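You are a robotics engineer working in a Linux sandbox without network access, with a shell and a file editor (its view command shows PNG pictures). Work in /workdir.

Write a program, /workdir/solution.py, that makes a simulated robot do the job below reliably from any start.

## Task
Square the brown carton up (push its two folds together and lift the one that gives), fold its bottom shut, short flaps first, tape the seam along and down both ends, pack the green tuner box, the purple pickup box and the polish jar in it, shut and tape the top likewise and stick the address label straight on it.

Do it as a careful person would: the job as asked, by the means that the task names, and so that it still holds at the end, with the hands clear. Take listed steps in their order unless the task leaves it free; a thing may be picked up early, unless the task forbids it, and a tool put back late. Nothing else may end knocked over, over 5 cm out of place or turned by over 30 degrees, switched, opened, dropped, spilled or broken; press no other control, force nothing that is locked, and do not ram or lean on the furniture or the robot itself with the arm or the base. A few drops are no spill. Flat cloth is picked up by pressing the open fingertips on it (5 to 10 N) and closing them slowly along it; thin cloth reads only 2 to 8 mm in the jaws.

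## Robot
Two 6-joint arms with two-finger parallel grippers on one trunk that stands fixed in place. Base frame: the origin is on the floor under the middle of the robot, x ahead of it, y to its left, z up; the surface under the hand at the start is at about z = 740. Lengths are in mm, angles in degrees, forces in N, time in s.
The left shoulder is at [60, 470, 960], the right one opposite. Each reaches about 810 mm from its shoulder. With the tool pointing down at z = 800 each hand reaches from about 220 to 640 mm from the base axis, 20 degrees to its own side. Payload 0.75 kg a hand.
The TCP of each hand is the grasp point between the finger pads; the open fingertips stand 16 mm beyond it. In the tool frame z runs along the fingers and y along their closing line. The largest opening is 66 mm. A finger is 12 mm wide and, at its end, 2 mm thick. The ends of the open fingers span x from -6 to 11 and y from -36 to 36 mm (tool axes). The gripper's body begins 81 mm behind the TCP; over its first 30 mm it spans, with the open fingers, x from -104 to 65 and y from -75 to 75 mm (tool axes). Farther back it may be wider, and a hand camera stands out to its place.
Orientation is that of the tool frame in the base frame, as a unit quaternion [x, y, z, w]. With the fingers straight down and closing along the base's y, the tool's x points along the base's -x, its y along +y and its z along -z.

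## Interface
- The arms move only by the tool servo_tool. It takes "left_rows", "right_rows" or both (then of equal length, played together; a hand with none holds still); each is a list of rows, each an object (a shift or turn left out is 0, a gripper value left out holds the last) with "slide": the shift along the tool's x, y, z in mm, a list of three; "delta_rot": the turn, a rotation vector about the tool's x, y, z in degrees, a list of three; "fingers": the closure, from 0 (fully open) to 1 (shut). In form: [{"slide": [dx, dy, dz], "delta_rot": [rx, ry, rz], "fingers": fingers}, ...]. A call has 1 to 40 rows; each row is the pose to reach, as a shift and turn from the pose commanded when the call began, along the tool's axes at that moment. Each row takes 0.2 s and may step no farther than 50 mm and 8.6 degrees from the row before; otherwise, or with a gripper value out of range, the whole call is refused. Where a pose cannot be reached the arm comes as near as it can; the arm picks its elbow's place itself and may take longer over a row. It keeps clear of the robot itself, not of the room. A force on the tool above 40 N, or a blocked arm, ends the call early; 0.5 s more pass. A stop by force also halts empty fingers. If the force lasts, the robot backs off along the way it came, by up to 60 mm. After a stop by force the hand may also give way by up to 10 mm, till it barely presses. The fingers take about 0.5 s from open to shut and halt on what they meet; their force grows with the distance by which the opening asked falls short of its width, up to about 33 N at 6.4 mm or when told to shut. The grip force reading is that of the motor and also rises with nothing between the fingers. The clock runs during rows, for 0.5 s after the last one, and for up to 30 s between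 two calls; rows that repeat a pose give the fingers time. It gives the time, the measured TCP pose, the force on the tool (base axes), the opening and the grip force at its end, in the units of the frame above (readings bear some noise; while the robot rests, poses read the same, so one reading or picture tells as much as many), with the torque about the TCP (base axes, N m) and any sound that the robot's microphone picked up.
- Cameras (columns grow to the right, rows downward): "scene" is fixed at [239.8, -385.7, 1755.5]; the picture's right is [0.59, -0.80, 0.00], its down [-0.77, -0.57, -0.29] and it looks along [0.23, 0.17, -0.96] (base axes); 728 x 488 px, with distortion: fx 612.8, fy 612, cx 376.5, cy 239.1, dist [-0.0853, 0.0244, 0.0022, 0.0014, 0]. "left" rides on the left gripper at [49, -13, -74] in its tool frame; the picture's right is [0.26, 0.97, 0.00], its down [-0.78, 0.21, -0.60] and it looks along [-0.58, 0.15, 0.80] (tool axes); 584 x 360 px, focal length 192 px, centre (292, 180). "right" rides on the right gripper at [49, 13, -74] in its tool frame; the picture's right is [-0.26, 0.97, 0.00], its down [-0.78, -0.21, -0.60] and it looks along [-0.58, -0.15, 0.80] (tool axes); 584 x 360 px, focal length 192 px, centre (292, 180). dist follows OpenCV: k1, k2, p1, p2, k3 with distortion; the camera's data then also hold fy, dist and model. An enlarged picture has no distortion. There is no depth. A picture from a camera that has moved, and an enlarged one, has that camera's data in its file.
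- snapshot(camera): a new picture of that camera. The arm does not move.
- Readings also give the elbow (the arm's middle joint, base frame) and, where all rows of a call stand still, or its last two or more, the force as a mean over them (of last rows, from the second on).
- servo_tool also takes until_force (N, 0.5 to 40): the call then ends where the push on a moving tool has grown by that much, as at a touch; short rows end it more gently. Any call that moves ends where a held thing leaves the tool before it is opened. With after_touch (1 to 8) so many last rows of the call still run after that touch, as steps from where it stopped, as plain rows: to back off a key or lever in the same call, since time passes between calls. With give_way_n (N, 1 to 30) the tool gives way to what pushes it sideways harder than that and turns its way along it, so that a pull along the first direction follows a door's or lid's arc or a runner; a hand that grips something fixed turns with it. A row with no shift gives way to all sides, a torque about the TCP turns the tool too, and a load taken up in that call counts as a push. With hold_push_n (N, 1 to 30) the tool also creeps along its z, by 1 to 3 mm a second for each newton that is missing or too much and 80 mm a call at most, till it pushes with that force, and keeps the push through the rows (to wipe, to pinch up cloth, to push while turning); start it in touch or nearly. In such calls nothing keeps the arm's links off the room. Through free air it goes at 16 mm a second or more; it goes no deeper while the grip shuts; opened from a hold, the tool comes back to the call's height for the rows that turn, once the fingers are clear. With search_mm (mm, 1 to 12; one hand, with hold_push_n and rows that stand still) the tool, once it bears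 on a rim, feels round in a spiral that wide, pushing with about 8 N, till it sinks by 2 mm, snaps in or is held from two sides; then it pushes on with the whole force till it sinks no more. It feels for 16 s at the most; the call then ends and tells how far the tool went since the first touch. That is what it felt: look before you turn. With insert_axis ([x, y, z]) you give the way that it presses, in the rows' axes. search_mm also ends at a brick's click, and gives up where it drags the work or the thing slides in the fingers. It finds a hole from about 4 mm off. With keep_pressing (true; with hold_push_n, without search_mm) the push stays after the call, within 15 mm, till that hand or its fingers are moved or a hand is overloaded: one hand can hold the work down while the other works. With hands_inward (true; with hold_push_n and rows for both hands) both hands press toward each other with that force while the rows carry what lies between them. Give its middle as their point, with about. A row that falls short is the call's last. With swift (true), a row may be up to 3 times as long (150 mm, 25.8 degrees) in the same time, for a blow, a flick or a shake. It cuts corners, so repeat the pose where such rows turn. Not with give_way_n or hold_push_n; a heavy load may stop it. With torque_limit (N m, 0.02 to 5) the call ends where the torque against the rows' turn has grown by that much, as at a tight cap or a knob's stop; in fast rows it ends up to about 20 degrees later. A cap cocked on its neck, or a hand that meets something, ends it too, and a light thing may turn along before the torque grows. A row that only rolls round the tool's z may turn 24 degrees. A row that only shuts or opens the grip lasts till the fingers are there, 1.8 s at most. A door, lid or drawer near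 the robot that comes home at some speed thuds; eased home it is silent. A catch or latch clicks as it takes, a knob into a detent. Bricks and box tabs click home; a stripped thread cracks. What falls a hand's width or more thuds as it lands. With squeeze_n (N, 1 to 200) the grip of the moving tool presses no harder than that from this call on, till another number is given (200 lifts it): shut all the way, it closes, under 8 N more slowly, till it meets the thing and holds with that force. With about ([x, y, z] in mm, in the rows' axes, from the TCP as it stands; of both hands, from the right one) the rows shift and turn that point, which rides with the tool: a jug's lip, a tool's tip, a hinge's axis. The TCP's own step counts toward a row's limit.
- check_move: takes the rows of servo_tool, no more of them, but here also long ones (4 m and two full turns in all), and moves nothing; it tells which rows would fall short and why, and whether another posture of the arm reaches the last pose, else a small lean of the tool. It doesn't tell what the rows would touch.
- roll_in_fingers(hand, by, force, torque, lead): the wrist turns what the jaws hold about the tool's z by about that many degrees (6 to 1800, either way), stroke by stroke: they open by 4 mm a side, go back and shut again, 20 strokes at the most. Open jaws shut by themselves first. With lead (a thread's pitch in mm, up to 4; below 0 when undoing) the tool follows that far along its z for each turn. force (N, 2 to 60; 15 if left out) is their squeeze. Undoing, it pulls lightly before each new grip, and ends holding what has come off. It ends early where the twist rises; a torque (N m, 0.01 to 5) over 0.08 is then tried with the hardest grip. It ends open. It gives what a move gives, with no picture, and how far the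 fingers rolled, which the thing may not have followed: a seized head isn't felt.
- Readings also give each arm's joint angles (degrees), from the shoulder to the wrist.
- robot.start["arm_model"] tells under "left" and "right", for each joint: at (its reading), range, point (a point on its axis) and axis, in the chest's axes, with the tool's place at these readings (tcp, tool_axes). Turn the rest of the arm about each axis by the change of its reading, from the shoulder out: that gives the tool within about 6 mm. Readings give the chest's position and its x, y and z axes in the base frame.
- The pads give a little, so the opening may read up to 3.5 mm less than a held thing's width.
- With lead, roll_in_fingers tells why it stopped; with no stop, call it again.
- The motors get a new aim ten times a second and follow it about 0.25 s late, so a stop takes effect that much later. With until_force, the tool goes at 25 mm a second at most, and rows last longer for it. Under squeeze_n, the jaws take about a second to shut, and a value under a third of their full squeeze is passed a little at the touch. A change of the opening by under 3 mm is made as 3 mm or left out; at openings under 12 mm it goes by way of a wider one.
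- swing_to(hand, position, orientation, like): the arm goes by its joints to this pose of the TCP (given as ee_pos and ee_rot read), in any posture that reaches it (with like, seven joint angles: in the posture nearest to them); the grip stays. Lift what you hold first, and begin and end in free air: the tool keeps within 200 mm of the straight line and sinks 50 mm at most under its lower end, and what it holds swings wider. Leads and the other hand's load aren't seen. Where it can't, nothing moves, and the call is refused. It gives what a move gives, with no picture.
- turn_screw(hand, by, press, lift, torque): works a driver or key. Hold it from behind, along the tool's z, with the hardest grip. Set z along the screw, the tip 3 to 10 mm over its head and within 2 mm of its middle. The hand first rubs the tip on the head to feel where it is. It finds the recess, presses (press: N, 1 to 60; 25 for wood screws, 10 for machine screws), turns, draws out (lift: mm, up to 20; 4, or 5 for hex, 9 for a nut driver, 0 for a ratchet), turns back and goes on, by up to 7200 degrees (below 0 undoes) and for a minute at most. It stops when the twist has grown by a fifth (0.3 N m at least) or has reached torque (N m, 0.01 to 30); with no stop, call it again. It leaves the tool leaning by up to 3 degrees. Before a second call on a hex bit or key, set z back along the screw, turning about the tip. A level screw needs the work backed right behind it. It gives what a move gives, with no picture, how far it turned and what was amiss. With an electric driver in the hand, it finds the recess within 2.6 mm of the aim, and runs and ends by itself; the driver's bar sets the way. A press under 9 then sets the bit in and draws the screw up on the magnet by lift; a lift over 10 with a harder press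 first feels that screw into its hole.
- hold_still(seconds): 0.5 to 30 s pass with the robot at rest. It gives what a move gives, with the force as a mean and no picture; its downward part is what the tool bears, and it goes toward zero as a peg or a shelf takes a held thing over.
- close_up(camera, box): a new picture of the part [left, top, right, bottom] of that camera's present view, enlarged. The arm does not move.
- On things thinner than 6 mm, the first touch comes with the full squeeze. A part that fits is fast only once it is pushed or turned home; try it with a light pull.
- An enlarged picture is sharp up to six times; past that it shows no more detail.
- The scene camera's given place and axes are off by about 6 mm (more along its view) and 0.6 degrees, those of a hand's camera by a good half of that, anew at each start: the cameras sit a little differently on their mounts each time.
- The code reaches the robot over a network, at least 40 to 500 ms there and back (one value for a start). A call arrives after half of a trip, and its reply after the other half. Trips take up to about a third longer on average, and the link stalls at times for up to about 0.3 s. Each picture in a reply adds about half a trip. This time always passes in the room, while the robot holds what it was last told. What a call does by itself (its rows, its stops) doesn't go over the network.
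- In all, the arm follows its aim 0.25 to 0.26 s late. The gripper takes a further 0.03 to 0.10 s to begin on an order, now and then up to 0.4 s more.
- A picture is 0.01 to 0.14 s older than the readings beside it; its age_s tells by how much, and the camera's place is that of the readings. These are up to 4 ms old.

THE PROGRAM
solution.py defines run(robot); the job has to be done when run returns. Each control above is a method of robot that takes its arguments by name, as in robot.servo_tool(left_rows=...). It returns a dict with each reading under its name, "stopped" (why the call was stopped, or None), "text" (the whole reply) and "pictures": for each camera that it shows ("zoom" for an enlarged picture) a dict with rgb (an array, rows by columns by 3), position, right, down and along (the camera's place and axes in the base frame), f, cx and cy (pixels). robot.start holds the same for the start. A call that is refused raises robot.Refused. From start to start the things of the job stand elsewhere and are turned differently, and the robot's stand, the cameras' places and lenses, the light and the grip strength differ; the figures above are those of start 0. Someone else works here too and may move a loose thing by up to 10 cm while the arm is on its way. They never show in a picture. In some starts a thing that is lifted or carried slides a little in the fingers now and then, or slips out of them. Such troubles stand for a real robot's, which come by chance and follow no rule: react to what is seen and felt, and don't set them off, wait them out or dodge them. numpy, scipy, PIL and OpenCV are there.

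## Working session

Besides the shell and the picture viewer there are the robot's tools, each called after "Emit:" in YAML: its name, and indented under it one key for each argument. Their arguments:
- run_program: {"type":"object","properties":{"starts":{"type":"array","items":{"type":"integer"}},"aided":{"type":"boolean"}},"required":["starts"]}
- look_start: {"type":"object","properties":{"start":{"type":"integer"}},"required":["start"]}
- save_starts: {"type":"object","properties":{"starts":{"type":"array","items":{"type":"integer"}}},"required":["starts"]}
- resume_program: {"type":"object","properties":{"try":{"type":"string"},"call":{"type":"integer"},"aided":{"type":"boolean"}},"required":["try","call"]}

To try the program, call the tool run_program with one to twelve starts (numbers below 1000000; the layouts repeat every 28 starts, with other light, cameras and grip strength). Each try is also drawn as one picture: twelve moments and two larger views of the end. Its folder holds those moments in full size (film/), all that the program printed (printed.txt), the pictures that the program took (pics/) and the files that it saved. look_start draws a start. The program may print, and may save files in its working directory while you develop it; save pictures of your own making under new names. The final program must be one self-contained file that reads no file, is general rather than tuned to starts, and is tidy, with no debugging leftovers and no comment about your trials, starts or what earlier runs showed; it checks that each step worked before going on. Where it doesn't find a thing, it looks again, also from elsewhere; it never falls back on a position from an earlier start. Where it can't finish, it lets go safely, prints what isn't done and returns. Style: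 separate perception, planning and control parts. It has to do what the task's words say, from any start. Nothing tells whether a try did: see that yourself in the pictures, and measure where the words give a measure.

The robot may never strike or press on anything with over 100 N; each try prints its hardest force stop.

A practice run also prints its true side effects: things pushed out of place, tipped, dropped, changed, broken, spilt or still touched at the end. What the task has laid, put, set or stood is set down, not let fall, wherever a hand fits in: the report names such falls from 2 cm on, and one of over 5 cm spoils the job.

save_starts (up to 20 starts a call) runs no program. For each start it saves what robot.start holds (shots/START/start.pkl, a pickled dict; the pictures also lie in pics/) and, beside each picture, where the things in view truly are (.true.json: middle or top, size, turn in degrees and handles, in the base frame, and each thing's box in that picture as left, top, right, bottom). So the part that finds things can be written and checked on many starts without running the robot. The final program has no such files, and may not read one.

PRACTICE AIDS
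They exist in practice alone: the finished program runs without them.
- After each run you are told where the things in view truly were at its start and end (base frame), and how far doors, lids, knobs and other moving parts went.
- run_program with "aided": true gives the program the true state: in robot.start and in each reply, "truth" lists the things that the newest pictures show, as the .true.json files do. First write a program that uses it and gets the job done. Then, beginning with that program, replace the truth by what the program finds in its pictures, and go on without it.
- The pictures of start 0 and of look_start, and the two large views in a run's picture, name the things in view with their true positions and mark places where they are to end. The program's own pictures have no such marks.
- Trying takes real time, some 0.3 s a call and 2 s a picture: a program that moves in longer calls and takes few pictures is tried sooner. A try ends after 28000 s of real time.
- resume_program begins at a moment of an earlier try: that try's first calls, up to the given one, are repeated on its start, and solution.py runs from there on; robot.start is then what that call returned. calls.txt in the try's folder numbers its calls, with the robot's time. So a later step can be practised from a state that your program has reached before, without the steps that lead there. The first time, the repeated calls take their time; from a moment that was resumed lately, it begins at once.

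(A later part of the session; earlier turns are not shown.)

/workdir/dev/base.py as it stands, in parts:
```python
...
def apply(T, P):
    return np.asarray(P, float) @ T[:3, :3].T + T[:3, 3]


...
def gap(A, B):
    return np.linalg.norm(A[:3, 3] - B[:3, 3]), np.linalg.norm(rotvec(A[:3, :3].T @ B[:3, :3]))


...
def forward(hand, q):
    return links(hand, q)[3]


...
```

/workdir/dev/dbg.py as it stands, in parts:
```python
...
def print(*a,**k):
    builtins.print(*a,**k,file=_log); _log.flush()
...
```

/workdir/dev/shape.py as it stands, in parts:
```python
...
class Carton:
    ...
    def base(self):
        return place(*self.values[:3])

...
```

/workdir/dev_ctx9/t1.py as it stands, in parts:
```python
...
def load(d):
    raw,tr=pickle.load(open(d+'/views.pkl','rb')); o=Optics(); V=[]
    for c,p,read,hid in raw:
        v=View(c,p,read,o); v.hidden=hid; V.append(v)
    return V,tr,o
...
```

Emit:
run_program:
  starts: [44,47,18,5,10,12,20,9]
  aided: true

```text
start 44: the program ran to its end; ended at 985 s after 605 calls; force stops 1, the hardest at 40 N; side effects: green tuner box was let fall 3 cm into its place; picture: runs/079_start44/film.png
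truly, at the start (base frame, mm): brown carton middle [358.0, -65.0, 742.0], turned -89.0 degrees; green tuner box middle [417.0, 122.0, 757.0], turned 1.0 degrees; brown carton inside top [313.0, -65.0, 828.0], turned -89.0 degrees; purple pickup box middle [308.0, 157.0, 759.0], turned -82.0 degrees; polish jar middle [442.0, 275.0, 761.0], turned -12.0 degrees; address label middle [557.0, 112.0, 815.0], turned -81.0 degrees; brown carton left wall middle [357.0, -30.0, 749.0], turned to 2.0 degrees (shut 90.0, open 0.0); brown carton left bottom flap middle [267.0, -31.0, 749.0], turned to 0.0 degrees (shut 90.0, open 0.0); brown carton front bottom flap middle [264.0, -66.0, 742.0], turned to 0.0 degrees (shut 90.0, open 0.0); brown carton back wall middle [359.0, -235.0, 752.0], turned to 178.0 degrees (shut 90.0, open 0.0); brown carton left top flap middle [447.0, -29.0, 749.0], turned to 0.0 degrees (shut 90.0, open 0.0); brown carton front top flap middle [451.0, -64.0, 742.0], turned to 0.0 degrees (shut 90.0, open 0.0); brown carton back bottom flap middle [266.0, -236.0, 752.0], turned to 0.0 degrees (shut 90.0, open 0.0); brown carton back top flap middle [453.0, -234.0, 752.0], turned to 0.0 degrees (shut 90.0, open 0.0); label feeder middle [616.0, 122.0, 777.0], turned -81.0 degrees
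truly, at the end (base frame, mm): brown carton middle [469.0, -123.0, 792.0], turned -42.0 degrees; address label middle [430.0, -153.0, 845.0], turned -132.0 degrees; brown carton left top flap middle [356.0, -136.0, 839.0], turned to 89.9 degrees (shut 90.0, open 0.0); brown carton front top flap middle [440.0, -155.0, 843.0], turned to 90.2 degrees (shut 90.0, open 0.0); brown carton left wall middle [322.0, -109.0, 792.0], turned to 87.7 degrees (shut 90.0, open 0.0); brown carton back top flap middle [387.0, -224.0, 843.0], turned to 89.9 degrees (shut 90.0, open 0.0); brown carton back wall middle [358.0, -257.0, 792.0], turned to 92.3 degrees (shut 90.0, open 0.0); label feeder middle [616.0, 122.0, 777.0], turned -81.0 degrees; leaflet middle [797.0, -229.0, 873.0], turned -94.0 degrees; red tape gun middle [466.0, -540.0, 769.0], turned 0.0 degrees
truly, parts that move: brown carton left wall turns from 90 (shut) to 0 (open) degrees: 2 at the start, 2 to 135 on the way, 87.7 at the end; brown carton left bottom flap turns from 90 (shut) to 0 (open) degrees: 0 at the start, -0.1 to 115.4 on the way, 89.7 at the end; brown carton front bottom flap turns from 90 (shut) to 0 (open) degrees: 0 at the start, -1 to 90.3 on the way, 90 at the end; brown carton back wall turns from 90 (shut) to 0 (open) degrees: 178 at the start, 45 to 178 on the way, 92.3 at the end; brown carton left top flap turns from 90 (shut) to 0 (open) degrees: 0 at the start, -6.6 to 102.5 on the way, 89.9 at the end; brown carton front top flap turns from 90 (shut) to 0 (open) degrees: 0 at the start, -1.3 to 90.3 on the way, 90.2 at the end; brown carton back bottom flap turns from 90 (shut) to 0 (open) degrees: 0 at the start, -2.7 to 90.3 on the way, 90 at the end; brown carton back top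 flap turns from 90 (shut) to 0 (open) degrees: 0 at the start, -1.1 to 90.3 on the way, 89.9 at the end

start 47: the program ran to its end; ended at 1164 s after 594 calls; force stops 0; side effects: none; picture: runs/079_start47/film.png
truly, at the start (base frame, mm): brown carton middle [318.0, -164.0, 742.0], turned -70.0 degrees; green tuner box middle [387.0, 226.0, 757.0], turned 53.0 degrees; brown carton inside top [276.0, -179.0, 828.0], turned -70.0 degrees; purple pickup box middle [332.0, 44.0, 759.0], turned 92.0 degrees; polish jar middle [281.0, 309.0, 761.0], turned -52.0 degrees; address label middle [410.0, 50.0, 815.0], turned -73.0 degrees; label feeder middle [467.0, 68.0, 777.0], turned -73.0 degrees; brown carton left top flap middle [390.0, -100.0, 749.0], turned to 0.0 degrees (shut 90.0, open 0.0); brown carton left wall middle [305.0, -131.0, 749.0], turned to 2.0 degrees (shut 90.0, open 0.0); brown carton left bottom flap middle [221.0, -162.0, 749.0], turned to 0.0 degrees (shut 90.0, open 0.0); brown carton front bottom flap middle [229.0, -196.0, 742.0], turned to 0.0 degrees (shut 90.0, open 0.0); brown carton front top flap middle [406.0, -132.0, 742.0], turned to 0.0 degrees (shut 90.0, open 0.0); brown carton back wall middle [376.0, -324.0, 752.0], turned to 178.0 degrees (shut 90.0, open 0.0); brown carton back bottom flap middle [288.0, -356.0, 752.0], turned to 0.0 degrees (shut 90.0, open 0.0); brown carton back top flap middle [464.0, -291.0, 752.0], turned to 0.0 degrees (shut 90.0, open 0.0); leaflet middle [698.0, -129.0, 873.0], turned -102.0 degrees
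truly, at the end (base frame, mm): brown carton middle [456.0, -150.0, 792.0], turned -50.0 degrees; address label middle [425.0, -184.0, 845.0], turned -140.0 degrees; brown carton left top flap middle [342.0, -148.0, 839.0], turned to 90.0 degrees (shut 90.0, open 0.0); brown carton front top flap middle [423.0, -178.0, 843.0], turned to 90.3 degrees (shut 90.0, open 0.0); brown carton back top flap middle [360.0, -239.0, 843.0], turned to 90.0 degrees (shut 90.0, open 0.0); brown carton right top flap middle [441.0, -270.0, 839.0], turned to 90.0 degrees (shut 90.0, open 0.0); brown carton left wall middle [312.0, -116.0, 792.0], turned to 87.9 degrees (shut 90.0, open 0.0); brown carton back wall middle [327.0, -267.0, 792.0], turned to 92.1 degrees (shut 90.0, open 0.0); brown carton right wall middle [470.0, -302.0, 792.0], turned to 87.9 degrees (shut 90.0, open 0.0); label feeder middle [467.0, 68.0, 777.0], turned -73.0 degrees; leaflet middle [698.0, -129.0, 873.0], turned -102.0 degrees
truly, parts that move: brown carton left top flap turns from 90 (shut) to 0 (open) degrees: 0 at the start, -0.2 to 102.5 on the way, 90 at the end; brown carton left wall turns from 90 (shut) to 0 (open) degrees: 2 at the start, 2 to 135 on the way, 87.9 at the end; brown carton left bottom flap turns from 90 (shut) to 0 (open) degrees: 0 at the start, 0 to 116.8 on the way, 89.7 at the end; brown carton front bottom flap turns from 90 (shut) to 0 (open) degrees: 0 at the start, -2 to 90.3 on the way, 90 at the end; brown carton front top flap turns from 90 (shut) to 0 (open) degrees: 0 at the start, -0.7 to 90.3 on the way, 90.3 at the end; brown carton back wall turns from 90 (shut) to 0 (open) degrees: 178 at the start, 45 to 178 on the way, 92.1 at the end; brown carton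 back bottom flap turns from 90 (shut) to 0 (open) degrees: 0 at the start, -0.6 to 90.3 on the way, 90 at the end; brown carton back top flap turns from 90 (shut) to 0 (open) degrees: 0 at the start, -0.8 to 90.3 on the way, 90 at the end

start 18: the program ran to its end; ended at 453 s after 268 calls; force stops 0; side effects: parts carton back bottom is still touched; parts carton front bottom is still touched; pc gun is still touched; pc pickup is still touched; pc tuners is still touched; pc polish is still touched; picture: runs/079_start18/film.png
truly, at the start (base frame, mm): brown carton middle [384.0, -204.0, 742.0], turned -89.0 degrees; green tuner box middle [342.0, 198.0, 757.0], turned -109.0 degrees; brown carton inside top [339.0, -205.0, 828.0], turned -89.0 degrees; purple pickup box middle [303.0, -5.0, 759.0], turned 116.0 degrees; polish jar middle [432.0, 168.0, 761.0], turned 179.0 degrees; address label middle [392.0, 16.0, 815.0], turned -101.0 degrees; brown carton back top flap middle [481.0, -372.0, 752.0], turned to 0.0 degrees (shut 90.0, open 0.0); brown carton back wall middle [387.0, -374.0, 752.0], turned to 178.0 degrees (shut 90.0, open 0.0); label feeder middle [451.0, 5.0, 777.0], turned -101.0 degrees; brown carton back bottom flap middle [293.0, -375.0, 752.0], turned to 0.0 degrees (shut 90.0, open 0.0); brown carton front top flap middle [478.0, -203.0, 742.0], turned to 0.0 degrees (shut 90.0, open 0.0); brown carton left top flap middle [473.0, -167.0, 749.0], turned to 0.0 degrees (shut 90.0, open 0.0); brown carton left bottom flap middle [294.0, -170.0, 749.0], turned to 0.0 degrees (shut 90.0, open 0.0); brown carton left wall middle [383.0, -169.0, 749.0], turned to 2.0 degrees (shut 90.0, open 0.0); brown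 carton front bottom flap middle [290.0, -206.0, 742.0], turned to 0.0 degrees (shut 90.0, open 0.0); leaflet middle [698.0, -178.0, 873.0], turned -90.0 degrees
truly, at the end (base frame, mm): brown carton middle [304.0, -255.0, 876.0], turned -57.0 degrees; green tuner box middle [9.0, -86.0, 850.0], turned -180.0 degrees; brown carton inside top [377.0, -208.0, 921.0], turned -57.0 degrees; purple pickup box middle [10.0, 80.0, 852.0], turned -180.0 degrees; polish jar middle [7.0, -5.0, 854.0], turned 179.0 degrees; address label middle [392.0, 16.0, 815.0], turned -101.0 degrees; brown carton left bottom flap middle [335.0, -145.0, 923.0], turned to 90.0 degrees (shut 90.0, open 0.0); red tape gun middle [543.0, -470.0, 1027.0], turned 119.0 degrees; brown carton left wall middle [313.0, -108.0, 876.0], turned to 87.8 degrees (shut 90.0, open 0.0); brown carton front bottom flap middle [340.0, -232.0, 927.0], turned to 90.3 degrees (shut 90.0, open 0.0); brown carton back bottom flap middle [417.0, -190.0, 927.0], turned to 90.3 degrees (shut 90.0, open 0.0); brown carton back wall middle [454.0, -167.0, 876.0], turned to 92.2 degrees (shut 90.0, open 0.0); brown carton left top flap middle [313.0, -108.0, 786.0], turned to -0.1 degrees (shut 90.0, open 0.0); brown carton front top flap middle [304.0, -255.0, 783.0], turned to -0.1 degrees (shut 90.0, open 0.0); brown carton back top flap middle [452.0, -168.0, 783.0], turned to 2.5 degrees (shut 90.0, open 0.0); label feeder middle [451.0, 5.0, 777.0], turned -101.0 degrees
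truly, parts that move: brown carton back top flap turns from 90 (shut) to 0 (open) degrees: 0 at the start, -2.3 to 3 on the way, 2.5 at the end; brown carton back wall turns from 90 (shut) to 0 (open) degrees: 178 at the start, 45 to 178 on the way, 92.2 at the end; brown carton back bottom flap turns from 90 (shut) to 0 (open) degrees: 0 at the start, -2.7 to 90.3 on the way, 90.3 at the end; brown carton front top flap turns from 90 (shut) to 0 (open) degrees: 0 at the start, -0.7 to 12.1 on the way, -0.1 at the end; brown carton left top flap turns from 90 (shut) to 0 (open) degrees: 0 at the start, -0.1 to 0 on the way, -0.1 at the end; brown carton left bottom flap turns from 90 (shut) to 0 (open) degrees: 0 at the start, -0.7 to 113.1 on the way, 90 at the end; brown carton left wall turns from 90 (shut) to 0 (open) degrees: 2 at the start, 2 to 135 on the way, 87.8 at the end; brown carton front bottom flap turns from 90 (shut) to 0 (open) degrees: 0 at the start, -2.4 to 90.3 on the way, 90.3 at the end
FAILED tape Trouble('the tape gun is not to be seen in the hand')

start 5: the program ran to its end; ended at 518 s after 277 calls; force stops 0; side effects: pc pickup is still touched; pc tuners is still touched; pc polish is still touched; picture: runs/079_start5/film.png
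truly, at the start (base frame, mm): brown carton middle [491.0, -70.0, 742.0], turned -85.0 degrees; green tuner box middle [544.0, 180.0, 757.0], turned -90.0 degrees; brown carton inside top [447.0, -73.0, 828.0], turned -85.0 degrees; purple pickup box middle [436.0, 155.0, 759.0], turned -22.0 degrees; polish jar middle [483.0, 323.0, 761.0], turned -119.0 degrees; address label middle [605.0, 245.0, 815.0], turned -111.0 degrees; brown carton left bottom flap middle [399.0, -42.0, 749.0], turned to 0.0 degrees (shut 90.0, open 0.0); brown carton front bottom flap middle [398.0, -77.0, 742.0], turned to 0.0 degrees (shut 90.0, open 0.0); brown carton left wall middle [488.0, -35.0, 749.0], turned to 2.0 degrees (shut 90.0, open 0.0); brown carton back bottom flap middle [412.0, -247.0, 752.0], turned to 0.0 degrees (shut 90.0, open 0.0); brown carton back wall middle [505.0, -239.0, 752.0], turned to 178.0 degrees (shut 90.0, open 0.0); brown carton left top flap middle [578.0, -27.0, 749.0], turned to 0.0 degrees (shut 90.0, open 0.0); brown carton front top flap middle [585.0, -62.0, 742.0], turned to 0.0 degrees (shut 90.0, open 0.0); label feeder middle [661.0, 224.0, 777.0], turned -111.0 degrees
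truly, at the end (base frame, mm): brown carton middle [544.0, 11.0, 742.0], turned -102.0 degrees; green tuner box middle [2.0, 83.0, 850.0], turned 179.0 degrees; brown carton inside top [500.0, 20.0, 828.0], turned -102.0 degrees; purple pickup box middle [4.0, -81.0, 852.0], turned -1.0 degrees; address label middle [609.0, 248.0, 816.0], turned -108.0 degrees; brown carton back wall middle [515.0, -126.0, 843.0], turned to 145.2 degrees (shut 90.0, open 0.0); brown carton back top flap middle [607.0, -145.0, 843.0], turned to 0.0 degrees (shut 90.0, open 0.0); brown carton back bottom flap middle [423.0, -107.0, 843.0], turned to 0.0 degrees (shut 90.0, open 0.0); brown carton right wall middle [505.0, -176.0, 791.0], turned to 34.8 degrees (shut 90.0, open 0.0); brown carton left bottom flap middle [466.0, 79.0, 794.0], turned to 0.0 degrees (shut 90.0, open 0.0); brown carton right top flap middle [593.0, -195.0, 791.0], turned to -0.0 degrees (shut 90.0, open 0.0); brown carton left wall middle [554.0, 61.0, 794.0], turned to 34.8 degrees (shut 90.0, open 0.0); brown carton right bottom flap middle [417.0, -158.0, 791.0], turned to -0.0 degrees (shut 90.0, open 0.0); label feeder middle [661.0, 224.0, 777.0], turned -111.0 degrees; red tape gun middle [574.0, -442.0, 769.0], turned 9.0 degrees; brown carton left top flap middle [642.0, 43.0, 794.0], turned to 0.0 degrees (shut 90.0, open 0.0)
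truly, parts that move: brown carton left bottom flap turns from 90 (shut) to 0 (open) degrees: 0 at the start, 0 to 0 on the way, 0 at the end; brown carton front bottom flap turns from 90 (shut) to 0 (open) degrees: 0 at the start, 0 to 0.5 on the way, 0.5 at the end; brown carton left wall turns from 90 (shut) to 0 (open) degrees: 2 at the start, 2 to 92.2 on the way, 34.8 at the end; brown carton back bottom flap turns from 90 (shut) to 0 (open) degrees: 0 at the start, 0 to 0 on the way, 0 at the end; brown carton back wall turns from 90 (shut) to 0 (open) degrees: 178 at the start, 87.8 to 178 on the way, 145.2 at the end; brown carton left top flap turns from 90 (shut) to 0 (open) degrees: 0 at the start, 0 to 0 on the way, 0 at the end; brown carton front top flap turns from 90 (shut) to 0 (open) degrees: 0 at the start, 0 to 0.2 on the way, 0.1 at the end; brown carton right bottom flap turns from 90 (shut) to 0 (open) degrees: -0 at the start, -0 to -0 on the way, -0 at the end
FAILED square_up Trouble('the carton would not open')

start 10: the program ran to its end; ended at 905 s after 536 calls; force stops 0; side effects: pc gun is still touched; picture: runs/079_start10/film.png
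truly, at the start (base frame, mm): brown carton middle [427.0, -159.0, 742.0], turned -72.0 degrees; green tuner box middle [531.0, 81.0, 757.0], turned -4.0 degrees; brown carton inside top [385.0, -173.0, 828.0], turned -72.0 degrees; purple pickup box middle [401.0, 140.0, 759.0], turned 166.0 degrees; polish jar middle [440.0, 247.0, 761.0], turned 124.0 degrees; address label middle [507.0, 205.0, 815.0], turned -96.0 degrees; brown carton left bottom flap middle [331.0, -154.0, 749.0], turned to 0.0 degrees (shut 90.0, open 0.0); brown carton left wall middle [416.0, -126.0, 749.0], turned to 2.0 degrees (shut 90.0, open 0.0); brown carton front bottom flap middle [338.0, -189.0, 742.0], turned to 0.0 degrees (shut 90.0, open 0.0); brown carton left top flap middle [502.0, -98.0, 749.0], turned to 0.0 degrees (shut 90.0, open 0.0); brown carton front top flap middle [517.0, -130.0, 742.0], turned to 0.0 degrees (shut 90.0, open 0.0); brown carton back wall middle [481.0, -320.0, 752.0], turned to 178.0 degrees (shut 90.0, open 0.0); brown carton back bottom flap middle [392.0, -350.0, 752.0], turned to 0.0 degrees (shut 90.0, open 0.0); brown carton right bottom flap middle [407.0, -382.0, 745.0], turned to -0.0 degrees (shut 90.0, open 0.0); brown carton right wall middle [492.0, -354.0, 745.0], turned to 2.0 degrees (shut 90.0, open 0.0); brown carton back top flap middle [570.0, -291.0, 752.0], turned to 0.0 degrees (shut 90.0, open 0.0)
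truly, at the end (base frame, mm): brown carton middle [472.0, -123.0, 792.0], turned -42.0 degrees; address label middle [507.0, 205.0, 815.0], turned -96.0 degrees; red tape gun middle [68.0, -48.0, 1196.0], turned 52.0 degrees; brown carton left top flap middle [354.0, -133.0, 839.0], turned to 90.0 degrees (shut 90.0, open 0.0); brown carton front top flap middle [443.0, -155.0, 843.0], turned to 90.3 degrees (shut 90.0, open 0.0); brown carton back top flap middle [382.0, -217.0, 843.0], turned to 90.2 degrees (shut 90.0, open 0.0); brown carton left wall middle [322.0, -104.0, 792.0], turned to 90.9 degrees (shut 90.0, open 0.0); brown carton right top flap middle [471.0, -238.0, 839.0], turned to 90.0 degrees (shut 90.0, open 0.0); brown carton back wall middle [352.0, -249.0, 792.0], turned to 89.1 degrees (shut 90.0, open 0.0); brown carton back bottom flap middle [382.0, -217.0, 742.0], turned to 90.0 degrees (shut 90.0, open 0.0); brown carton right wall middle [502.0, -268.0, 792.0], turned to 90.9 degrees (shut 90.0, open 0.0); label feeder middle [567.0, 199.0, 777.0], turned -96.0 degrees; leaflet middle [801.0, -162.0, 873.0], turned -73.0 degrees
truly, parts that move: brown carton left bottom flap turns from 90 (shut) to 0 (open) degrees: 0 at the start, -0.4 to 131.5 on the way, 89.7 at the end; brown carton left wall turns from 90 (shut) to 0 (open) degrees: 2 at the start, 2 to 135 on the way, 90.9 at the end; brown carton front bottom flap turns from 90 (shut) to 0 (open) degrees: 0 at the start, -1.8 to 90.3 on the way, 90 at the end; brown carton left top flap turns from 90 (shut) to 0 (open) degrees: 0 at the start, 0 to 102.5 on the way, 90 at the end; brown carton front top flap turns from 90 (shut) to 0 (open) degrees: 0 at the start, -2.7 to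 90.3 on the way, 90.3 at the end; brown carton back wall turns from 90 (shut) to 0 (open) degrees: 178 at the start, 45 to 178 on the way, 89.1 at the end; brown carton back bottom flap turns from 90 (shut) to 0 (open) degrees: 0 at the start, -1.5 to 90.3 on the way, 90 at the end; brown carton right bottom flap turns from 90 (shut) to 0 (open) degrees: -0 at the start, -0.5 to 110.8 on the way, 89.7 at the end
FAILED tape Refused('it found no way there; nothing moved')

start 12: the program ran to its end; ended at 1102 s after 608 calls; force stops 0; side effects: none; picture: runs/079_start12/film.png
truly, at the start (base frame, mm): brown carton middle [415.0, -204.0, 742.0], turned -97.0 degrees; green tuner box middle [304.0, 134.0, 757.0], turned -65.0 degrees; brown carton inside top [371.0, -199.0, 828.0], turned -97.0 degrees; purple pickup box middle [341.0, 10.0, 759.0], turned -11.0 degrees; polish jar middle [473.0, 264.0, 761.0], turned -149.0 degrees; address label middle [459.0, 62.0, 815.0], turned -57.0 degrees; brown carton left bottom flap middle [330.0, -158.0, 749.0], turned to 0.0 degrees (shut 90.0, open 0.0); brown carton left wall middle [419.0, -169.0, 749.0], turned to 2.0 degrees (shut 90.0, open 0.0); brown carton front bottom flap middle [322.0, -193.0, 742.0], turned to 0.0 degrees (shut 90.0, open 0.0); brown carton left top flap middle [509.0, -180.0, 749.0], turned to 0.0 degrees (shut 90.0, open 0.0); brown carton back bottom flap middle [301.0, -361.0, 752.0], turned to 0.0 degrees (shut 90.0, open 0.0); brown carton front top flap middle [508.0, -216.0, 742.0], turned to 0.0 degrees (shut 90.0, open 0.0); brown carton back wall middle [394.0, -373.0, 752.0], turned to 178.0 degrees (shut 90.0, open 0.0); brown carton back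 top flap middle [488.0, -384.0, 752.0], turned to 0.0 degrees (shut 90.0, open 0.0); label feeder middle [510.0, 95.0, 777.0], turned -57.0 degrees
truly, at the end (base frame, mm): brown carton middle [471.0, -125.0, 792.0], turned -42.0 degrees; address label middle [437.0, -161.0, 845.0], turned -135.0 degrees; brown carton front top flap middle [442.0, -157.0, 843.0], turned to 90.2 degrees (shut 90.0, open 0.0); brown carton left top flap middle [356.0, -137.0, 839.0], turned to 90.0 degrees (shut 90.0, open 0.0); brown carton back top flap middle [386.0, -224.0, 843.0], turned to 90.0 degrees (shut 90.0, open 0.0); brown carton left wall middle [324.0, -108.0, 792.0], turned to 88.6 degrees (shut 90.0, open 0.0); brown carton back wall middle [357.0, -256.0, 792.0], turned to 91.4 degrees (shut 90.0, open 0.0); label feeder middle [510.0, 95.0, 777.0], turned -57.0 degrees; leaflet middle [796.0, -123.0, 873.0], turned -100.0 degrees
truly, parts that move: brown carton left bottom flap turns from 90 (shut) to 0 (open) degrees: 0 at the start, -2.6 to 123.8 on the way, 89.7 at the end; brown carton left wall turns from 90 (shut) to 0 (open) degrees: 2 at the start, 2 to 135 on the way, 88.6 at the end; brown carton front bottom flap turns from 90 (shut) to 0 (open) degrees: 0 at the start, -1 to 90.3 on the way, 90 at the end; brown carton left top flap turns from 90 (shut) to 0 (open) degrees: 0 at the start, -1.2 to 102.5 on the way, 90 at the end; brown carton back bottom flap turns from 90 (shut) to 0 (open) degrees: 0 at the start, -1.4 to 90.3 on the way, 90 at the end; brown carton front top flap turns from 90 (shut) to 0 (open) degrees: 0 at the start, -0.1 to 90.3 on the way, 90.2 at the end; brown carton back wall turns from 90 (shut) to 0 (open) degrees: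 178 at the start, 45 to 178 on the way, 91.4 at the end; brown carton back top flap turns from 90 (shut) to 0 (open) degrees: 0 at the start, -1 to 90.3 on the way, 90 at the end

start 20: the program ran to its end; ended at 246 s after 141 calls; force stops 0; side effects: pc pickup is still touched; pc tuners is still touched; pc polish is still touched; picture: runs/079_start20/film.png
truly, at the start (base frame, mm): green tuner box middle [429.0, 22.0, 757.0], turned 112.0 degrees; brown carton inside top [433.0, -271.0, 828.0], turned -78.0 degrees; purple pickup box middle [557.0, 158.0, 759.0], turned -62.0 degrees; polish jar middle [395.0, 188.0, 761.0], turned -71.0 degrees; address label middle [573.0, 7.0, 815.0], turned -88.0 degrees; brown carton left bottom flap middle [381.0, -246.0, 749.0], turned to 0.0 degrees (shut 90.0, open 0.0); brown carton front bottom flap middle [385.0, -282.0, 742.0], turned to 0.0 degrees (shut 90.0, open 0.0); brown carton left wall middle [469.0, -227.0, 749.0], turned to 2.0 degrees (shut 90.0, open 0.0); brown carton back bottom flap middle [420.0, -448.0, 752.0], turned to 0.0 degrees (shut 90.0, open 0.0); brown carton back wall middle [512.0, -428.0, 752.0], turned to 178.0 degrees (shut 90.0, open 0.0); brown carton left top flap middle [557.0, -209.0, 749.0], turned to 0.0 degrees (shut 90.0, open 0.0); brown carton front top flap middle [568.0, -242.0, 742.0], turned to 0.0 degrees (shut 90.0, open 0.0); brown carton right bottom flap middle [431.0, -481.0, 745.0], turned to -0.0 degrees (shut 90.0, open 0.0); brown carton right wall middle [519.0, -462.0, 745.0], turned to 2.0 degrees (shut 90.0, open 0.0); brown carton back top flap middle [604.0, -408.0, 752.0], turned to 0.0 degrees (shut 90.0, open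 0.0); brown carton right top flap middle [607.0, -443.0, 745.0], turned to -0.0 degrees (shut 90.0, open 0.0)
truly, at the end (base frame, mm): brown carton middle [437.0, -142.0, 779.0], turned -90.0 degrees; green tuner box middle [3.0, 2.0, 850.0], turned 179.0 degrees; brown carton inside top [393.0, -169.0, 862.0], turned -90.0 degrees; purple pickup box middle [5.0, 83.0, 852.0], turned 179.0 degrees; address label middle [573.0, 7.0, 815.0], turned -88.0 degrees; brown carton left bottom flap middle [348.0, -112.0, 828.0], turned to 0.0 degrees (shut 90.0, open 0.0); brown carton left wall middle [438.0, -113.0, 828.0], turned to 23.0 degrees (shut 90.0, open 0.0); brown carton left top flap middle [527.0, -113.0, 828.0], turned to 0.0 degrees (shut 90.0, open 0.0); brown carton back bottom flap middle [342.0, -312.0, 797.0], turned to 0.0 degrees (shut 90.0, open 0.0); brown carton front bottom flap middle [343.0, -141.0, 780.0], turned to 0.2 degrees (shut 90.0, open 0.0); brown carton back wall middle [436.0, -312.0, 797.0], turned to 157.0 degrees (shut 90.0, open 0.0); brown carton front top flap middle [531.0, -142.0, 780.0], turned to 0.9 degrees (shut 90.0, open 0.0); brown carton right bottom flap middle [346.0, -340.0, 749.0], turned to 0.7 degrees (shut 90.0, open 0.0); brown carton back top flap middle [530.0, -313.0, 797.0], turned to 0.0 degrees (shut 90.0, open 0.0); brown carton right wall middle [436.0, -341.0, 749.0], turned to 23.0 degrees (shut 90.0, open 0.0)
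truly, parts that move: brown carton left bottom flap turns from 90 (shut) to 0 (open) degrees: 0 at the start, 0 to 0 on the way, 0 at the end; brown carton front bottom flap turns from 90 (shut) to 0 (open) degrees: 0 at the start, 0 to 0.2 on the way, 0.2 at the end; brown carton left wall turns from 90 (shut) to 0 (open) degrees: 2 at the start, 2 to 91.9 on the way, 23 at the end; brown carton back bottom flap turns from 90 (shut) to 0 (open) degrees: 0 at the start, 0 to 0 on the way, 0 at the end; brown carton back wall turns from 90 (shut) to 0 (open) degrees: 178 at the start, 88.1 to 178 on the way, 157 at the end; brown carton left top flap turns from 90 (shut) to 0 (open) degrees: 0 at the start, 0 to 0 on the way, 0 at the end; brown carton front top flap turns from 90 (shut) to 0 (open) degrees: 0 at the start, 0 to 0.9 on the way, 0.9 at the end; brown carton right bottom flap turns from 90 (shut) to 0 (open) degrees: -0 at the start, -0 to 0.7 on the way, 0.7 at the end
FAILED square_up Trouble('the carton is not to be seen')

start 9: the program ran to its end; ended at 959 s after 598 calls; force stops 1, the hardest at 40 N; side effects: green tuner box was let fall 4 cm into its place; picture: runs/079_start9/film.png
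truly, at the start (base frame, mm): green tuner box middle [419.0, 119.0, 757.0], turned -80.0 degrees; brown carton inside top [440.0, -117.0, 828.0], turned -101.0 degrees; purple pickup box middle [321.0, 153.0, 759.0], turned 137.0 degrees; polish jar middle [367.0, 254.0, 761.0], turned 178.0 degrees; address label middle [516.0, 75.0, 815.0], turned -90.0 degrees; brown carton left bottom flap middle [402.0, -74.0, 749.0], turned to 0.0 degrees (shut 90.0, open 0.0); brown carton front bottom flap middle [392.0, -108.0, 742.0], turned to 0.0 degrees (shut 90.0, open 0.0); brown carton back bottom flap middle [360.0, -275.0, 752.0], turned to 0.0 degrees (shut 90.0, open 0.0); brown carton left wall middle [490.0, -91.0, 749.0], turned to 2.0 degrees (shut 90.0, open 0.0); brown carton back wall middle [452.0, -292.0, 752.0], turned to 178.0 degrees (shut 90.0, open 0.0); label feeder middle [576.0, 75.0, 777.0], turned -90.0 degrees; brown carton left top flap middle [579.0, -108.0, 749.0], turned to 0.0 degrees (shut 90.0, open 0.0); brown carton front top flap middle [576.0, -143.0, 742.0], turned to 0.0 degrees (shut 90.0, open 0.0)
truly, at the end (base frame, mm): brown carton middle [495.0, -148.0, 792.0], turned -48.0 degrees; address label middle [454.0, -174.0, 845.0], turned -139.0 degrees; brown carton left top flap middle [379.0, -149.0, 839.0], turned to 89.9 degrees (shut 90.0, open 0.0); brown carton front top flap middle [463.0, -177.0, 843.0], turned to 90.2 degrees (shut 90.0, open 0.0); brown carton left wall middle [349.0, -118.0, 792.0], turned to 89.2 degrees (shut 90.0, open 0.0); brown carton back top flap middle [400.0, -238.0, 843.0], turned to 90.0 degrees (shut 90.0, open 0.0); brown carton right top flap middle [485.0, -266.0, 839.0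], turned to 89.9 degrees (shut 90.0, open 0.0); brown carton back wall middle [368.0, -267.0, 792.0], turned to 90.8 degrees (shut 90.0, open 0.0); label feeder middle [576.0, 75.0, 777.0], turned -90.0 degrees; leaflet middle [784.0, -250.0, 873.0], turned -90.0 degrees
truly, parts that move: brown carton left bottom flap turns from 90 (shut) to 0 (open) degrees: 0 at the start, -0.5 to 115.4 on the way, 89.7 at the end; brown carton front bottom flap turns from 90 (shut) to 0 (open) degrees: 0 at the start, -1.2 to 90.3 on the way, 90 at the end; brown carton back bottom flap turns from 90 (shut) to 0 (open) degrees: 0 at the start, -1.9 to 90.3 on the way, 90 at the end; brown carton left wall turns from 90 (shut) to 0 (open) degrees: 2 at the start, 2 to 135 on the way, 89.2 at the end; brown carton back wall turns from 90 (shut) to 0 (open) degrees: 178 at the start, 45 to 178 on the way, 90.8 at the end; brown carton left top flap turns from 90 (shut) to 0 (open) degrees: 0 at the start, -4.7 to 102.5 on the way, 89.9 at the end; brown carton front top flap turns from 90 (shut) to 0 (open) degrees: 0 at the start, -1.7 to 90.3 on the way, 90.2 at the end; brown carton back top flap turns from 90 (shut) to 0 (open) degrees: 0 at the start, -1.1 to 90.3 on the way, 90 at the end
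```

```bash
cd /workdir; for s in 5 20; do echo "== $s"; grep -v "^   locate\|leaflet" runs/079_start$s/log.txt | cut -c1-150 | head -48; done
```

```text
== 5
  err tape  16,12,1 label 3,14,1 leafl ? green 4,13,1 purpl 3,11,1 polis 1,14,0 carton 8,11,1,0 | [-0.9  0.2 -0.2 -1.4  2.   2.2] [ 1.  -0.  -0.2  1. 
     ~ survey done #30 t=72 cpu 3: wall 2
     ~ clear_table done #64 t=149 cpu 3: wall -
plan flat [499.5 -58.9] 6
plan (-90, 0) 0 0.0
   see #69 0.88 500,-58,5,2,0,0,1,1 err 9,12,0,0
   rise 3.1 shift 8.6
[lifted] #94 t=194 | L 472,72,741 lag -9,-2,-9 F -8,9,11 w 0 | R 499,-290,848 lag -3,12,1 F -1,-7,-7 w 66
     ~  C 495,-57,748 y-86.0 t3; wall 23
[90] #96 t=201 | R 482,-139,929 lag 0,2,-3 F -14,-8,-1 w 66
     ~  C 494,-59,743 y-86.0 t0; wall 90
     ~ slid C 508,22,742 y-92.0 t0; wall 27
[over] #102 t=214 | R 471,-20,881 lag 0,0,-3 F -15,-12,0 w 66
     ~  C 508,22,742 y-92.0 t0; wall 27
   see #111 0.24 0.96 514,33,-1,28,2,1,1,0 err 6,11,1,0
plan (-75, 0) 100 0.9
   see #116 0.94 514,32,-1,28,2,5,3,1 err 6,10,1,0
   rise 0.0 shift 6.4
[lifted] #133 t=261 | L 497,163,741 lag -6,2,-9 F 1,4,9 w 0 | R 487,-139,902 lag -1,3,-3 F -15,-10,1 w 66
     ~  C 510,29,742 y-92.0 t0; wall 58
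[90] #135 t=266 | R 489,-50,928 lag -1,2,-5 F -16,-12,-2 w 66
     ~  C 510,28,743 y-91.0 t0; wall 90
     ~ slid C 516,-2,742 y-94.0 t0; wall 32
[over] #142 t=282 | R 488,-30,879 lag 0,1,-3 F -13,-12,0 w 66
     ~  C 516,-2,742 y-94.0 t0; wall 32
   see #151 0.26 0.95 522,10,-3,32,1,2,1,1 err 6,12,1,0
plan (-90, 180) 50 1.3
   see #156 0.95 523,10,-3,32,2,3,2,0 err 7,12,1,0
   rise 0.0 shift 10.3
[lifted] #175 t=335 | L 503,141,741 lag -7,1,-9 F -11,8,10 w 0 | R 490,-144,910 lag -1,3,-4 F -14,-10,2 w 66
     ~  C 518,8,742 y-94.0 t0; wall 63
[90] #177 t=339 | R 496,-65,929 lag -2,1,-6 F -14,-12,0 w 66
     ~  C 519,8,743 y-94.0 t0; wall 92
     ~ slid C 527,24,742 y-97.0 t0; wall 34
[over] #185 t=358 | R 498,3,878 lag -1,1,-3 F -19,-17,-2 w 66 q 41,54,39,19,70,41
     ~  C 527,24,742 y-97.0 t0; wall 34
   see #194 0.25 0.93 533,35,-6,34,1,1,1,1 err 6,11,1,0
plan (-60, 0) 100 1.9
   see #199 0.96 533,34,-6,34,3,3,3,1 err 6,10,1,0
   rise 0.0 shift 6.1
[lifted] #215 t=406 | L 527,168,741 lag -5,2,-6 F -6,2,8 w 0 | R 494,-116,912 lag -1,2,-4 F -14,-12,2 w 66
     ~  C 529,30,742 y-97.0 t0; wall 65
[90] #217 t=410 | R 503,-44,929 lag -2,3,-6 F -18,-16,-1 w 66
     ~  C 529,29,743 y-97.0 t1; wall 91
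     ~ slid C 531,-6,742 y-99.0 t0; wall 34
[over] #224 t=426 | R 499,-24,877 lag 3,-1,-2 F -16,-13,0 w 66
     ~  C 531,-6,742 y-99.0 t0; wall 34
   see #233 0.27 0.96 538,6,-8,34,1,2,1,1 err 7,12,1,0
== 20
  err tape  10,1,1 label 6,2,1 leafl ? green 6,2,1 purpl 6,3,0 polis 4,2,0 carton 8,2,0,0 | [-1.7 -0.5  0.2  3.2 -0.3 -5.1] [ 0.7  0.1  0.  -0.9 -2.5 
     ~ survey done #30 t=66 cpu 3: C 476,-262,742 y-78.0 t0; wall 2
     ~ clear_table done #64 t=135 cpu 3: wall 2
plan flat [ 435. -200.] 10
   see #69 0.96 485,-260,12,2,1,0,0,1 err ?
   see #83 0.94 441,-203,11,2,2,1,0,2 err ?
plan (-90, 0) 0 0.2
   see #88 0.84 437,-204,12,2,2,3,1,2 err 5,0,0,0
   rise 0.5 shift 6.5
[lifted] #113 t=206 | L 390,-85,742 lag -4,4,-10 F 1,1,7 w 0 | R 459,-432,846 lag -1,7,0 F -1,-7,-7 w 66
     ~  C 431,-199,742 y-79.0 t0; wall 32
[90] #115 t=212 | R 429,-288,927 lag 0,1,-4 F 0,-2,-2 w 66
     ~  C 431,-201,743 y-79.0 t0; wall 91
     ~ slid C 437,-142,779 y-90.0 t18; wall 23
[over] #121 t=222 | R 404,-172,878 lag 1,1,-2 F -10,-7,1 w 66
     ~  C 437,-142,779 y-90.0 t18; wall 23
   see #140 0.17 0.40 0.18 0.40 0.23 0.22 436,-198,12,90,0,0,0,0 err -1,-56,12,67
FAILED square_up #140 Trouble('the carton is not to be seen') see_carton:1757 < see:2415 < square_up:1848 < run:2385
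     ~ end C 437,-142,779 y-90.0 t18; wall 23
[end] #141 t=244 | L 350,-17,1122 lag -1,1,0 F -6,12,-7 w 0 | R 333,-287,1154 lag 0,-1,3 F 7,4,6 w 66
```

```bash
cd /workdir; sed -n '/def bend_corners/,/def square_up/p' dev/job.py; grep -n "nearest" runs/079_start*/log.txt | cut -c1-140 | head -20; awk '$1>=96 && $1<=102' runs/079_start5/calls.txt | cut -c1-160; ls runs/079_start5/pics | grep png | sed -n '/^0[89]\|^10/p' | tr '\n' ' '
```

```text
    def bend_corners(self, F, slide, rise):
        """Goes on from the lifted fold, past square and back."""
        rig = self.rig
        rig.move('left', shifted(rig.at('left'), 3 * Z))
        if slide:
            rig.both(*(shifted(rig.goal(h), -slide * F[:3, 1]) for h in HANDS), mm=8)
            F = F @ pose((0, -slide, 0))
        rig.move('left', shifted(rig.goal('left'), 12 * F[:3, 1] + 20 * Z), mm=15)
        self.things['carton'] = lying(F, 90.0)
        self.watch('left'); truth('slid')
        rig.play({'right': [notch_pose(F, a, 4, rise) for a in np.linspace(90, OVERBENT, 16)]}); show('over','right'); truth()
        rig.play({'right': [notch_pose(F, a, 4, rise + 5) for a in np.linspace(OVERBENT, 84, 14)]})

    def square_up(self):
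runs/079_start12/log.txt:176:   nearest left 0,0,0,0,0,0 77,64,17,-23,68,38
runs/079_start44/log.txt:179:   nearest left 0,0,0,0,0,0 77,64,17,-22,67,37
runs/079_start47/log.txt:174:   nearest left 1,1,0,1,-2,0 77,64,17,-16,69,29
runs/079_start9/log.txt:176:   nearest left 0,0,0,0,0,0 74,64,17,-16,64,29
runs/079_start9/log.txt:177:   nearest left 1,1,-1,1,-2,0 75,64,17,-18,64,29
96 201.4 s servo_tool
97 201.7 s snapshot
98 202.7 s servo_tool
99 203.8 s servo_tool
100 209.3 s servo_tool
101 209.5 s snapshot
102 213.6 s servo_tool
082_scene.png 086_left.png 087_right.png 088_scene.png 
```

```bash
cd /workdir; echo == 18; tail -12 runs/079_start18/log.txt | cut -c1-220; echo == 10; tail -22 runs/079_start10/log.txt | cut -c1-200; for s in 44 9; do echo == $s; sed -n '/move_to_work done/,/pack done/p' runs/079_start$s/log.txt | cut -c1-170; done
```

```text
== 18
   see #250 0.90 377,-209,33,88,90,91,90,91 err -3,0,0,0
plan (80, -68, 5.75) [130, 40, 0]
[gun] #256 t=441 | R 372,-681,860 lag 2,-3,3 F 0,0,-12 w 22
   gun err 5,-6,1
     ~  C 304,-255,876 y-57.0 t90; wall 87; Blrfb 90,-,90,90; Tlrfb 0,-,0,2
    {'name': 'red tape gun', 'centre': [398.0, -655.0, 875.0], 'size': [307.0, 125.0, 58.0], 'yaw': 15.0, 'tilt': 1, 'foot_top_z': [842.0, 908.0], 'handles': [[312.0, -695.0, 877.0]], 'n': 257}
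   gunfit -2,0,0,0,-1,0 7 1.00; -1,0,-1,0,-6,0 6 1.00; -2,0,2,0,4,0 6 0.38;
   gunfit 0,0,0,0,-1,0 4 1.00; 1,0,-1,0,-5,0 3 1.00; -1,0,2,0,4,0 2 0.13;
   gunfit -1,0,1,0,-1,0 7 1.00; 0,0,-1,0,-6,0 6 1.00; -2,0,3,0,4,0 6 0.33;
FAILED tape #267 Trouble('the tape gun is not to be seen in the hand') see_gun:2108 < tape:2177 < run:2385
     ~ end C 304,-255,876 y-57.0 t90; wall 87; Blrfb 90,-,90,90; Tlrfb 0,-,0,2
[end] #268 t=452 | L 323,-135,935 lag 5,-2,0 F 0,1,23 w 48 | R 559,-471,1061 lag 3,1,0 F -14,7,-7 w 22
== 10
    513 heard: snap, rip, rip
  gun #513 -131,-1,0 phi -26 lag -4,0,-3 F -17,-8,-8 w 22 rip
   felt 9,0,0
  gun #514 28,6,16 phi -13 lag -6,-4,2 F -8,-8,5 w 22 rip
     ~  C 473,-124,792 y-42.0 t90; wall 90; Blrfb -,89,90,90; Tlrfb 90,90,90,90
[steady] #518 t=882 | L 407,-100,851 lag 2,0,1 F 4,-3,17 w 0
  gun #519 105,5,10 phi 56 lag -1,-5,2 F -8,7,2 w 22 rip
     ~  C 472,-123,792 y-42.0 t90; wall 90; Blrfb -,89,90,90; Tlrfb 90,90,90,90
  gun #521 110,5,11 phi 56 lag -1,-5,3 F -10,7,2 w 22 
  gun #522 118,6,9 phi 56 lag -3,-5,3 F -8,7,2 w 22 
  gun #523 126,8,3 phi 55 lag -4,-6,7 F -8,8,-1 w 22 
   edge -1,0,0
  gun #524 138,4,-18 phi 59 lag 2,-3,-1 F 0,2,0 w 22 
   wall -1,0,0
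    525 heard: rip, snap, rip
  gun #525 135,6,-51 phi 55 lag 3,-4,3 F 15,-7,-10 w 22 rip
    528 heard: snap
  gun #528 135,6,-52 phi 43 lag 3,-4,3 F 14,-10,-9 w 22 
     ~  C 472,-123,792 y-42.0 t90; wall 90; Blrfb -,-,-,90; Tlrfb 90,90,90,90
FAILED tape #534 Refused('it found no way there; nothing moved') _answer:53 < call:67 < g:2313 < swing:345 < travel:1624
     ~ end C 472,-123,792 y-42.0 t90; wall 90; Blrfb -,-,-,90; Tlrfb 90,90,90,90
[end] #535 t=904 | L 407,-100,906 lag 2,0,-4 F 1,-3,-5 w 0 | R 43,-43,1228 lag 464,-451,-376 F -3,11,0 w 22
== 44
     ~ move_to_work done #342 t=584 cpu 6: C 480,-122,792 y-47.0 t90; wall 87; Blrfb -,89,90,90; Tlrfb 0,0,0,1
plan pack polis 0,0,26 9,49,-87 0.1
   see #353 0.98 422,-180,43,92,2,2,-1,0 err 9,0,0,5
[put] #357 t=612 | R 466,-231,757 lag 2,3,1 F -6,-5,6 w 66
   in 462,-222,748 [454.0, -221.0, 768.0]
plan pack green 0,0,26 0,0,-100 0.1
   see #370 0.92 422,-180,44,93,2,2,0,0 err 9,0,1,5
   !373 stopped in row 3 (right hand): the force on the tool passed its limit at 40 N (t
[put] #374 t=645 | R 393,-126,802 lag -1,0,0 F 6,6,-3 w 66
   in 389,-145,748 [388.0, -127.0, 764.0]
plan pack purpl 0,0,26 -50,0,-87 0.1
   see #388 0.85 422,-179,43,93,0,2,0,1 err 9,0,0,5
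[put] #392 t=676 | R 383,-136,797 lag 0,-2,-4 F -4,-2,-1 w 66
   in 389,-145,782 [388.0, -146.0, 800.0]
     ~ pack done #395 t=679 cpu 2: C 480,-122,792 y-47.0 t90; wall 87; Blrfb 89,89,90,90; Tlrfb 0,0,0,1
== 9
     ~ move_to_work done #342 t=579 cpu 6: C 518,-144,792 y-53.0 t90; wall 89; Blrfb -,89,90,90; Tlrfb 0,0,0,1
plan pack polis 0,0,26 25,43,-87 0.1
   see #353 0.94 442,-198,36,91,2,2,-1,-1 err -5,-1,-1,2
[put] #357 t=607 | R 480,-252,759 lag 0,1,0 F -5,-5,5 w 66
   in 476,-244,748 [483.0, -242.0, 768.0]
plan pack green 0,0,26 0,0,-100 0.1
   see #370 0.85 442,-198,36,91,2,1,-1,0 err -5,-1,-1,2
   !373 stopped in row 3 (right hand): the force on the tool passed its limit at 40 N (t
[put] #374 t=635 | R 420,-140,800 lag -1,0,0 F 4,3,-4 w 66
   in 413,-159,748 [425.0, -139.0, 764.0]
plan pack purpl 0,0,26 50,0,-87 0.1
   see #388 0.85 442,-197,37,92,1,1,-1,1 err -5,0,0,2
[put] #392 t=664 | R 408,-152,792 lag 0,0,1 F 0,-1,3 w 66
   in 413,-158,782 [422.0, -159.0, 800.0]
     ~ pack done #395 t=666 cpu 2: C 518,-144,792 y-53.0 t90; wall 89; Blrfb 89,89,90,90; Tlrfb 0,0,0,1
```

```bash
cd /workdir; cat > dev/mv.py <<'E'
import sys,pickle,os
d,a,b=sys.argv[1],int(sys.argv[2]),int(sys.argv[3])
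exec(open('/workdir/dev/base.py').read())
np.set_printoptions(precision=0,suppress=True,linewidth=200)
with open(d+'/moves.pkl','rb') as f:
    try:
        while True:
            m=pickle.load(f)
            if a<=m['n']<=b:
                W,A=forward(m['h'],m['want']),forward(m['h'],m['q']); print(m['n'],m['h'][0],'tip',apply(A,(0,0,16)),'lag',W[:3,3]-A[:3,3],'turn %.0f'%gap(W,A)[1],'F',m['F'],'w %.0f'%m['w'],'q',m['q'],'x',100*A[:3,0])
    except EOFError: pass
E
python3 dev/mv.py runs/079_start44 366 376;python3 dev/mv.py runs/079_start9 366 376; grep -h "^37[0-5]" runs/079_start44/notes.txt | cut -c1-300; ls runs/079_start44/pics | grep png | sed -n '/^2[6-9]\|^3/p' | tr '\n' ' ' | head -c 1500
```

```text
366 r tip [  4. -83. 922.] lag [1. 1. 6.] turn 1 F [ -0.   0. -10.] w 50 q [ 98.  10. 100.   0.  70.  98.] x [-100.   -0.    0.]
367 r tip [ 388. -147.  981.] lag [2. 2. 2.] turn 1 F [-12. -12.  -7.] w 50 q [ 45.  21.  73.  -0.  86. -89.] x [ 68. -73.   0.]
371 r tip [ 393. -143.  804.] lag [-4. -2. -5.] turn 1 F [2. 2. 7.] w 50 q [ 44.  32.  90.   0.  57. -90.] x [ 70. -72.  -1.]
372 r tip [ 393. -129.  802.] lag [ -3. -15. -32.] turn 4 F [-8. -3. 36.] w 50 q [ 45.  32.  91.   1.  53. -91.] x [ 71. -70.  -2.]
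374 r tip [ 393. -126.  802.] lag [-1. -0. -0.] turn 1 F [ 6.  6. -3.] w 66 q [ 45.  32.  91.   1.  53. -91.] x [ 71. -70.  -2.]
375 r tip [ 390. -147.  991.] lag [-0.  2. -8.] turn 1 F [-0. -0. -7.] w 66 q [ 45.  20.  73.  -0.  86. -89.] x [ 68. -73.   0.]
366 r tip [  7.  -3. 923.] lag [1. 1. 5.] turn 1 F [-1.  2. -8.] w 50 q [ 96.  25.  78.  -0.  78. -84.] x [100.   0.   0.]
367 r tip [ 413. -160.  982.] lag [0. 1. 1.] turn 1 F [-1. -1. -8.] w 50 q [ 41.  23.  70.   0.  88. -85.] x [ 59. -80.  -0.]
371 r tip [ 415. -159.  802.] lag [-1.  0. -4.] turn 1 F [1. 0. 5.] w 50 q [ 41.  33.  89.  -0.  57. -85.] x [ 59. -81.  -0.]
372 r tip [ 418. -147.  800.] lag [ -5. -12. -30.] turn 4 F [-7. -6. 29.] w 50 q [ 42.  34.  89.   1.  54. -86.] x [ 61. -79.  -2.]
374 r tip [ 420. -140.  800.] lag [-1.  0. -0.] turn 0 F [ 4.  3. -4.] w 66 q [ 42.  34.  89.   1.  53. -87.] x [ 62. -78.  -2.]
375 r tip [ 415. -162.  990.] lag [-1.  3. -7.] turn 1 F [ 1.  1. -6.] w 66 q [ 41.  22.  70.  -0.  87. -85.] x [ 59. -81.   0.]
264_scene.png 267_scene.png 268_left.png 275_scene.png 280_scene.png 290_scene.png 291_zoom.png 293_scene.png 306_left.png 307_zoom.png 308_right.png 309_zoom.png 310_scene.png 311_zoom.png 312_left.png 313_right.png 314_scene.png 315_scene.png 318_left.png 319_right.png 320_scene.png 324_scene.png 326_scene.png 328_scene.png 330_scene.png 332_scene.png 334_scene.png 336_scene.png 338_scene.png 340_scene.png 342_scene.png 347_left.png 348_right.png 349_scene.png 350_scene.png 353_left.png 354_right.png 355_scene.png 361_left.png 362_right.png 363_scene.png 364_scene.png 367_right.png 373_left.png 374_right.png 375_scene.png 381_right.png 384_right.png 391_left.png 392_right.png 393_scene.png 399_right.png 
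```

```bash
cd /workdir; python3 dev/mv.py runs/079_start10 528 535; grep -h "^53[0-5]" runs/079_start10/notes.txt | cut -c1-400; sed -n '/pack done/,$p' runs/079_start10/log.txt | grep -n "gun\|plan" | cut -c1-200 | head -20; grep -h "gun #\|felt\|snap" runs/079_start{44,47,12,9,10}/log.txt | grep -c . 
```

```text
528 r tip [252. -30. 942.] lag [1. 5. 3.] turn 1 F [-4. 16. -9.] w 22 q [ 88.  17. 113. -80.  57.  71.] x [ -2. -82. -58.]
530 r tip [233. -12. 958.] lag [ 1.  3. -2.] turn 1 F [  2. -14.  -3.] w 22 q [ 91.  17. 108. -77.  60.  67.] x [ -1. -82. -58.]
531 r tip [ 247.  -22. 1072.] lag [-0.  2.  3.] turn 1 F [  0.   2. -11.] w 22 q [ 88.   5. 100. -65.  62.  46.] x [ -4. -79. -61.]
532 l tip [ 407. -100.  904.] lag [ 2. -0. -1.] turn 0 F [ 0.  1. -5.] w 0 q [ 49.  44.  64.  50.  43. -72.] x [  2.  64. -77.]
534 r tip [  43.  -43. 1228.] lag [ 464. -451. -376.] turn 140 F [-3. 11.  0.] w 22 q [111. -20. 104. -60.  48.  54.] x [  6. -35. -94.]
4:plan work (420, -180, 44) 1.2
5:plan (90, 45, 180) (-83, 40, 0, 42, 180) (-97, -52, 180, -10) (-97, -38, 0, 0)
51:plan (55, -68, 5.75) [130, 40, 0]
52:[gun] #503 t=851 | R 507,-505,857 lag 2,-1,6 F 3,1,-10 w 22
53:   gun err 7,-11,-5
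55:    {'name': 'red tape gun', 'centre': [537.0, -483.0, 871.0], 'size': [307.0, 125.0, 58.0], 'yaw': 9.0, 'tilt': 1, 'foot_top_z': [839.0, 903.0], 'handles': [[447.0, -515.0, 873.0]], 'n': 504}
56:   gunfit -2,0,0,0,0,0 39 0.57; -1,0,0,1,-2,-1 37 0.53; -3,0,-1,0,2,0 36 0.51;
57:  gun #510 -130,-1,-51 phi -34 lag -5,1,-1 F -20,-10,-8 w 22 rip
58:  gun #511 -132,1,-49 phi -34 lag -3,-1,-3 F -22,-8,-7 w 22 
59:  gun #512 -134,1,-50 phi -34 lag -3,-2,-3 F -22,-9,-8 w 22 
61:  gun #513 -131,-1,0 phi -26 lag -4,0,-3 F -17,-8,-8 w 22 rip
63:  gun #514 28,6,16 phi -13 lag -6,-4,2 F -8,-8,5 w 22 rip
66:  gun #519 105,5,10 phi 56 lag -1,-5,2 F -8,7,2 w 22 rip
68:  gun #521 110,5,11 phi 56 lag -1,-5,3 F -10,7,2 w 22 
69:  gun #522 118,6,9 phi 56 lag -3,-5,3 F -8,7,2 w 22 
70:  gun #523 126,8,3 phi 55 lag -4,-6,7 F -8,8,-1 w 22 
72:  gun #524 138,4,-18 phi 59 lag 2,-3,-1 F 0,2,0 w 22 
75:  gun #525 135,6,-51 phi 55 lag 3,-4,3 F 15,-7,-10 w 22 rip
77:  gun #528 135,6,-52 phi 43 lag 3,-4,3 F 14,-10,-9 w 22 
165
```

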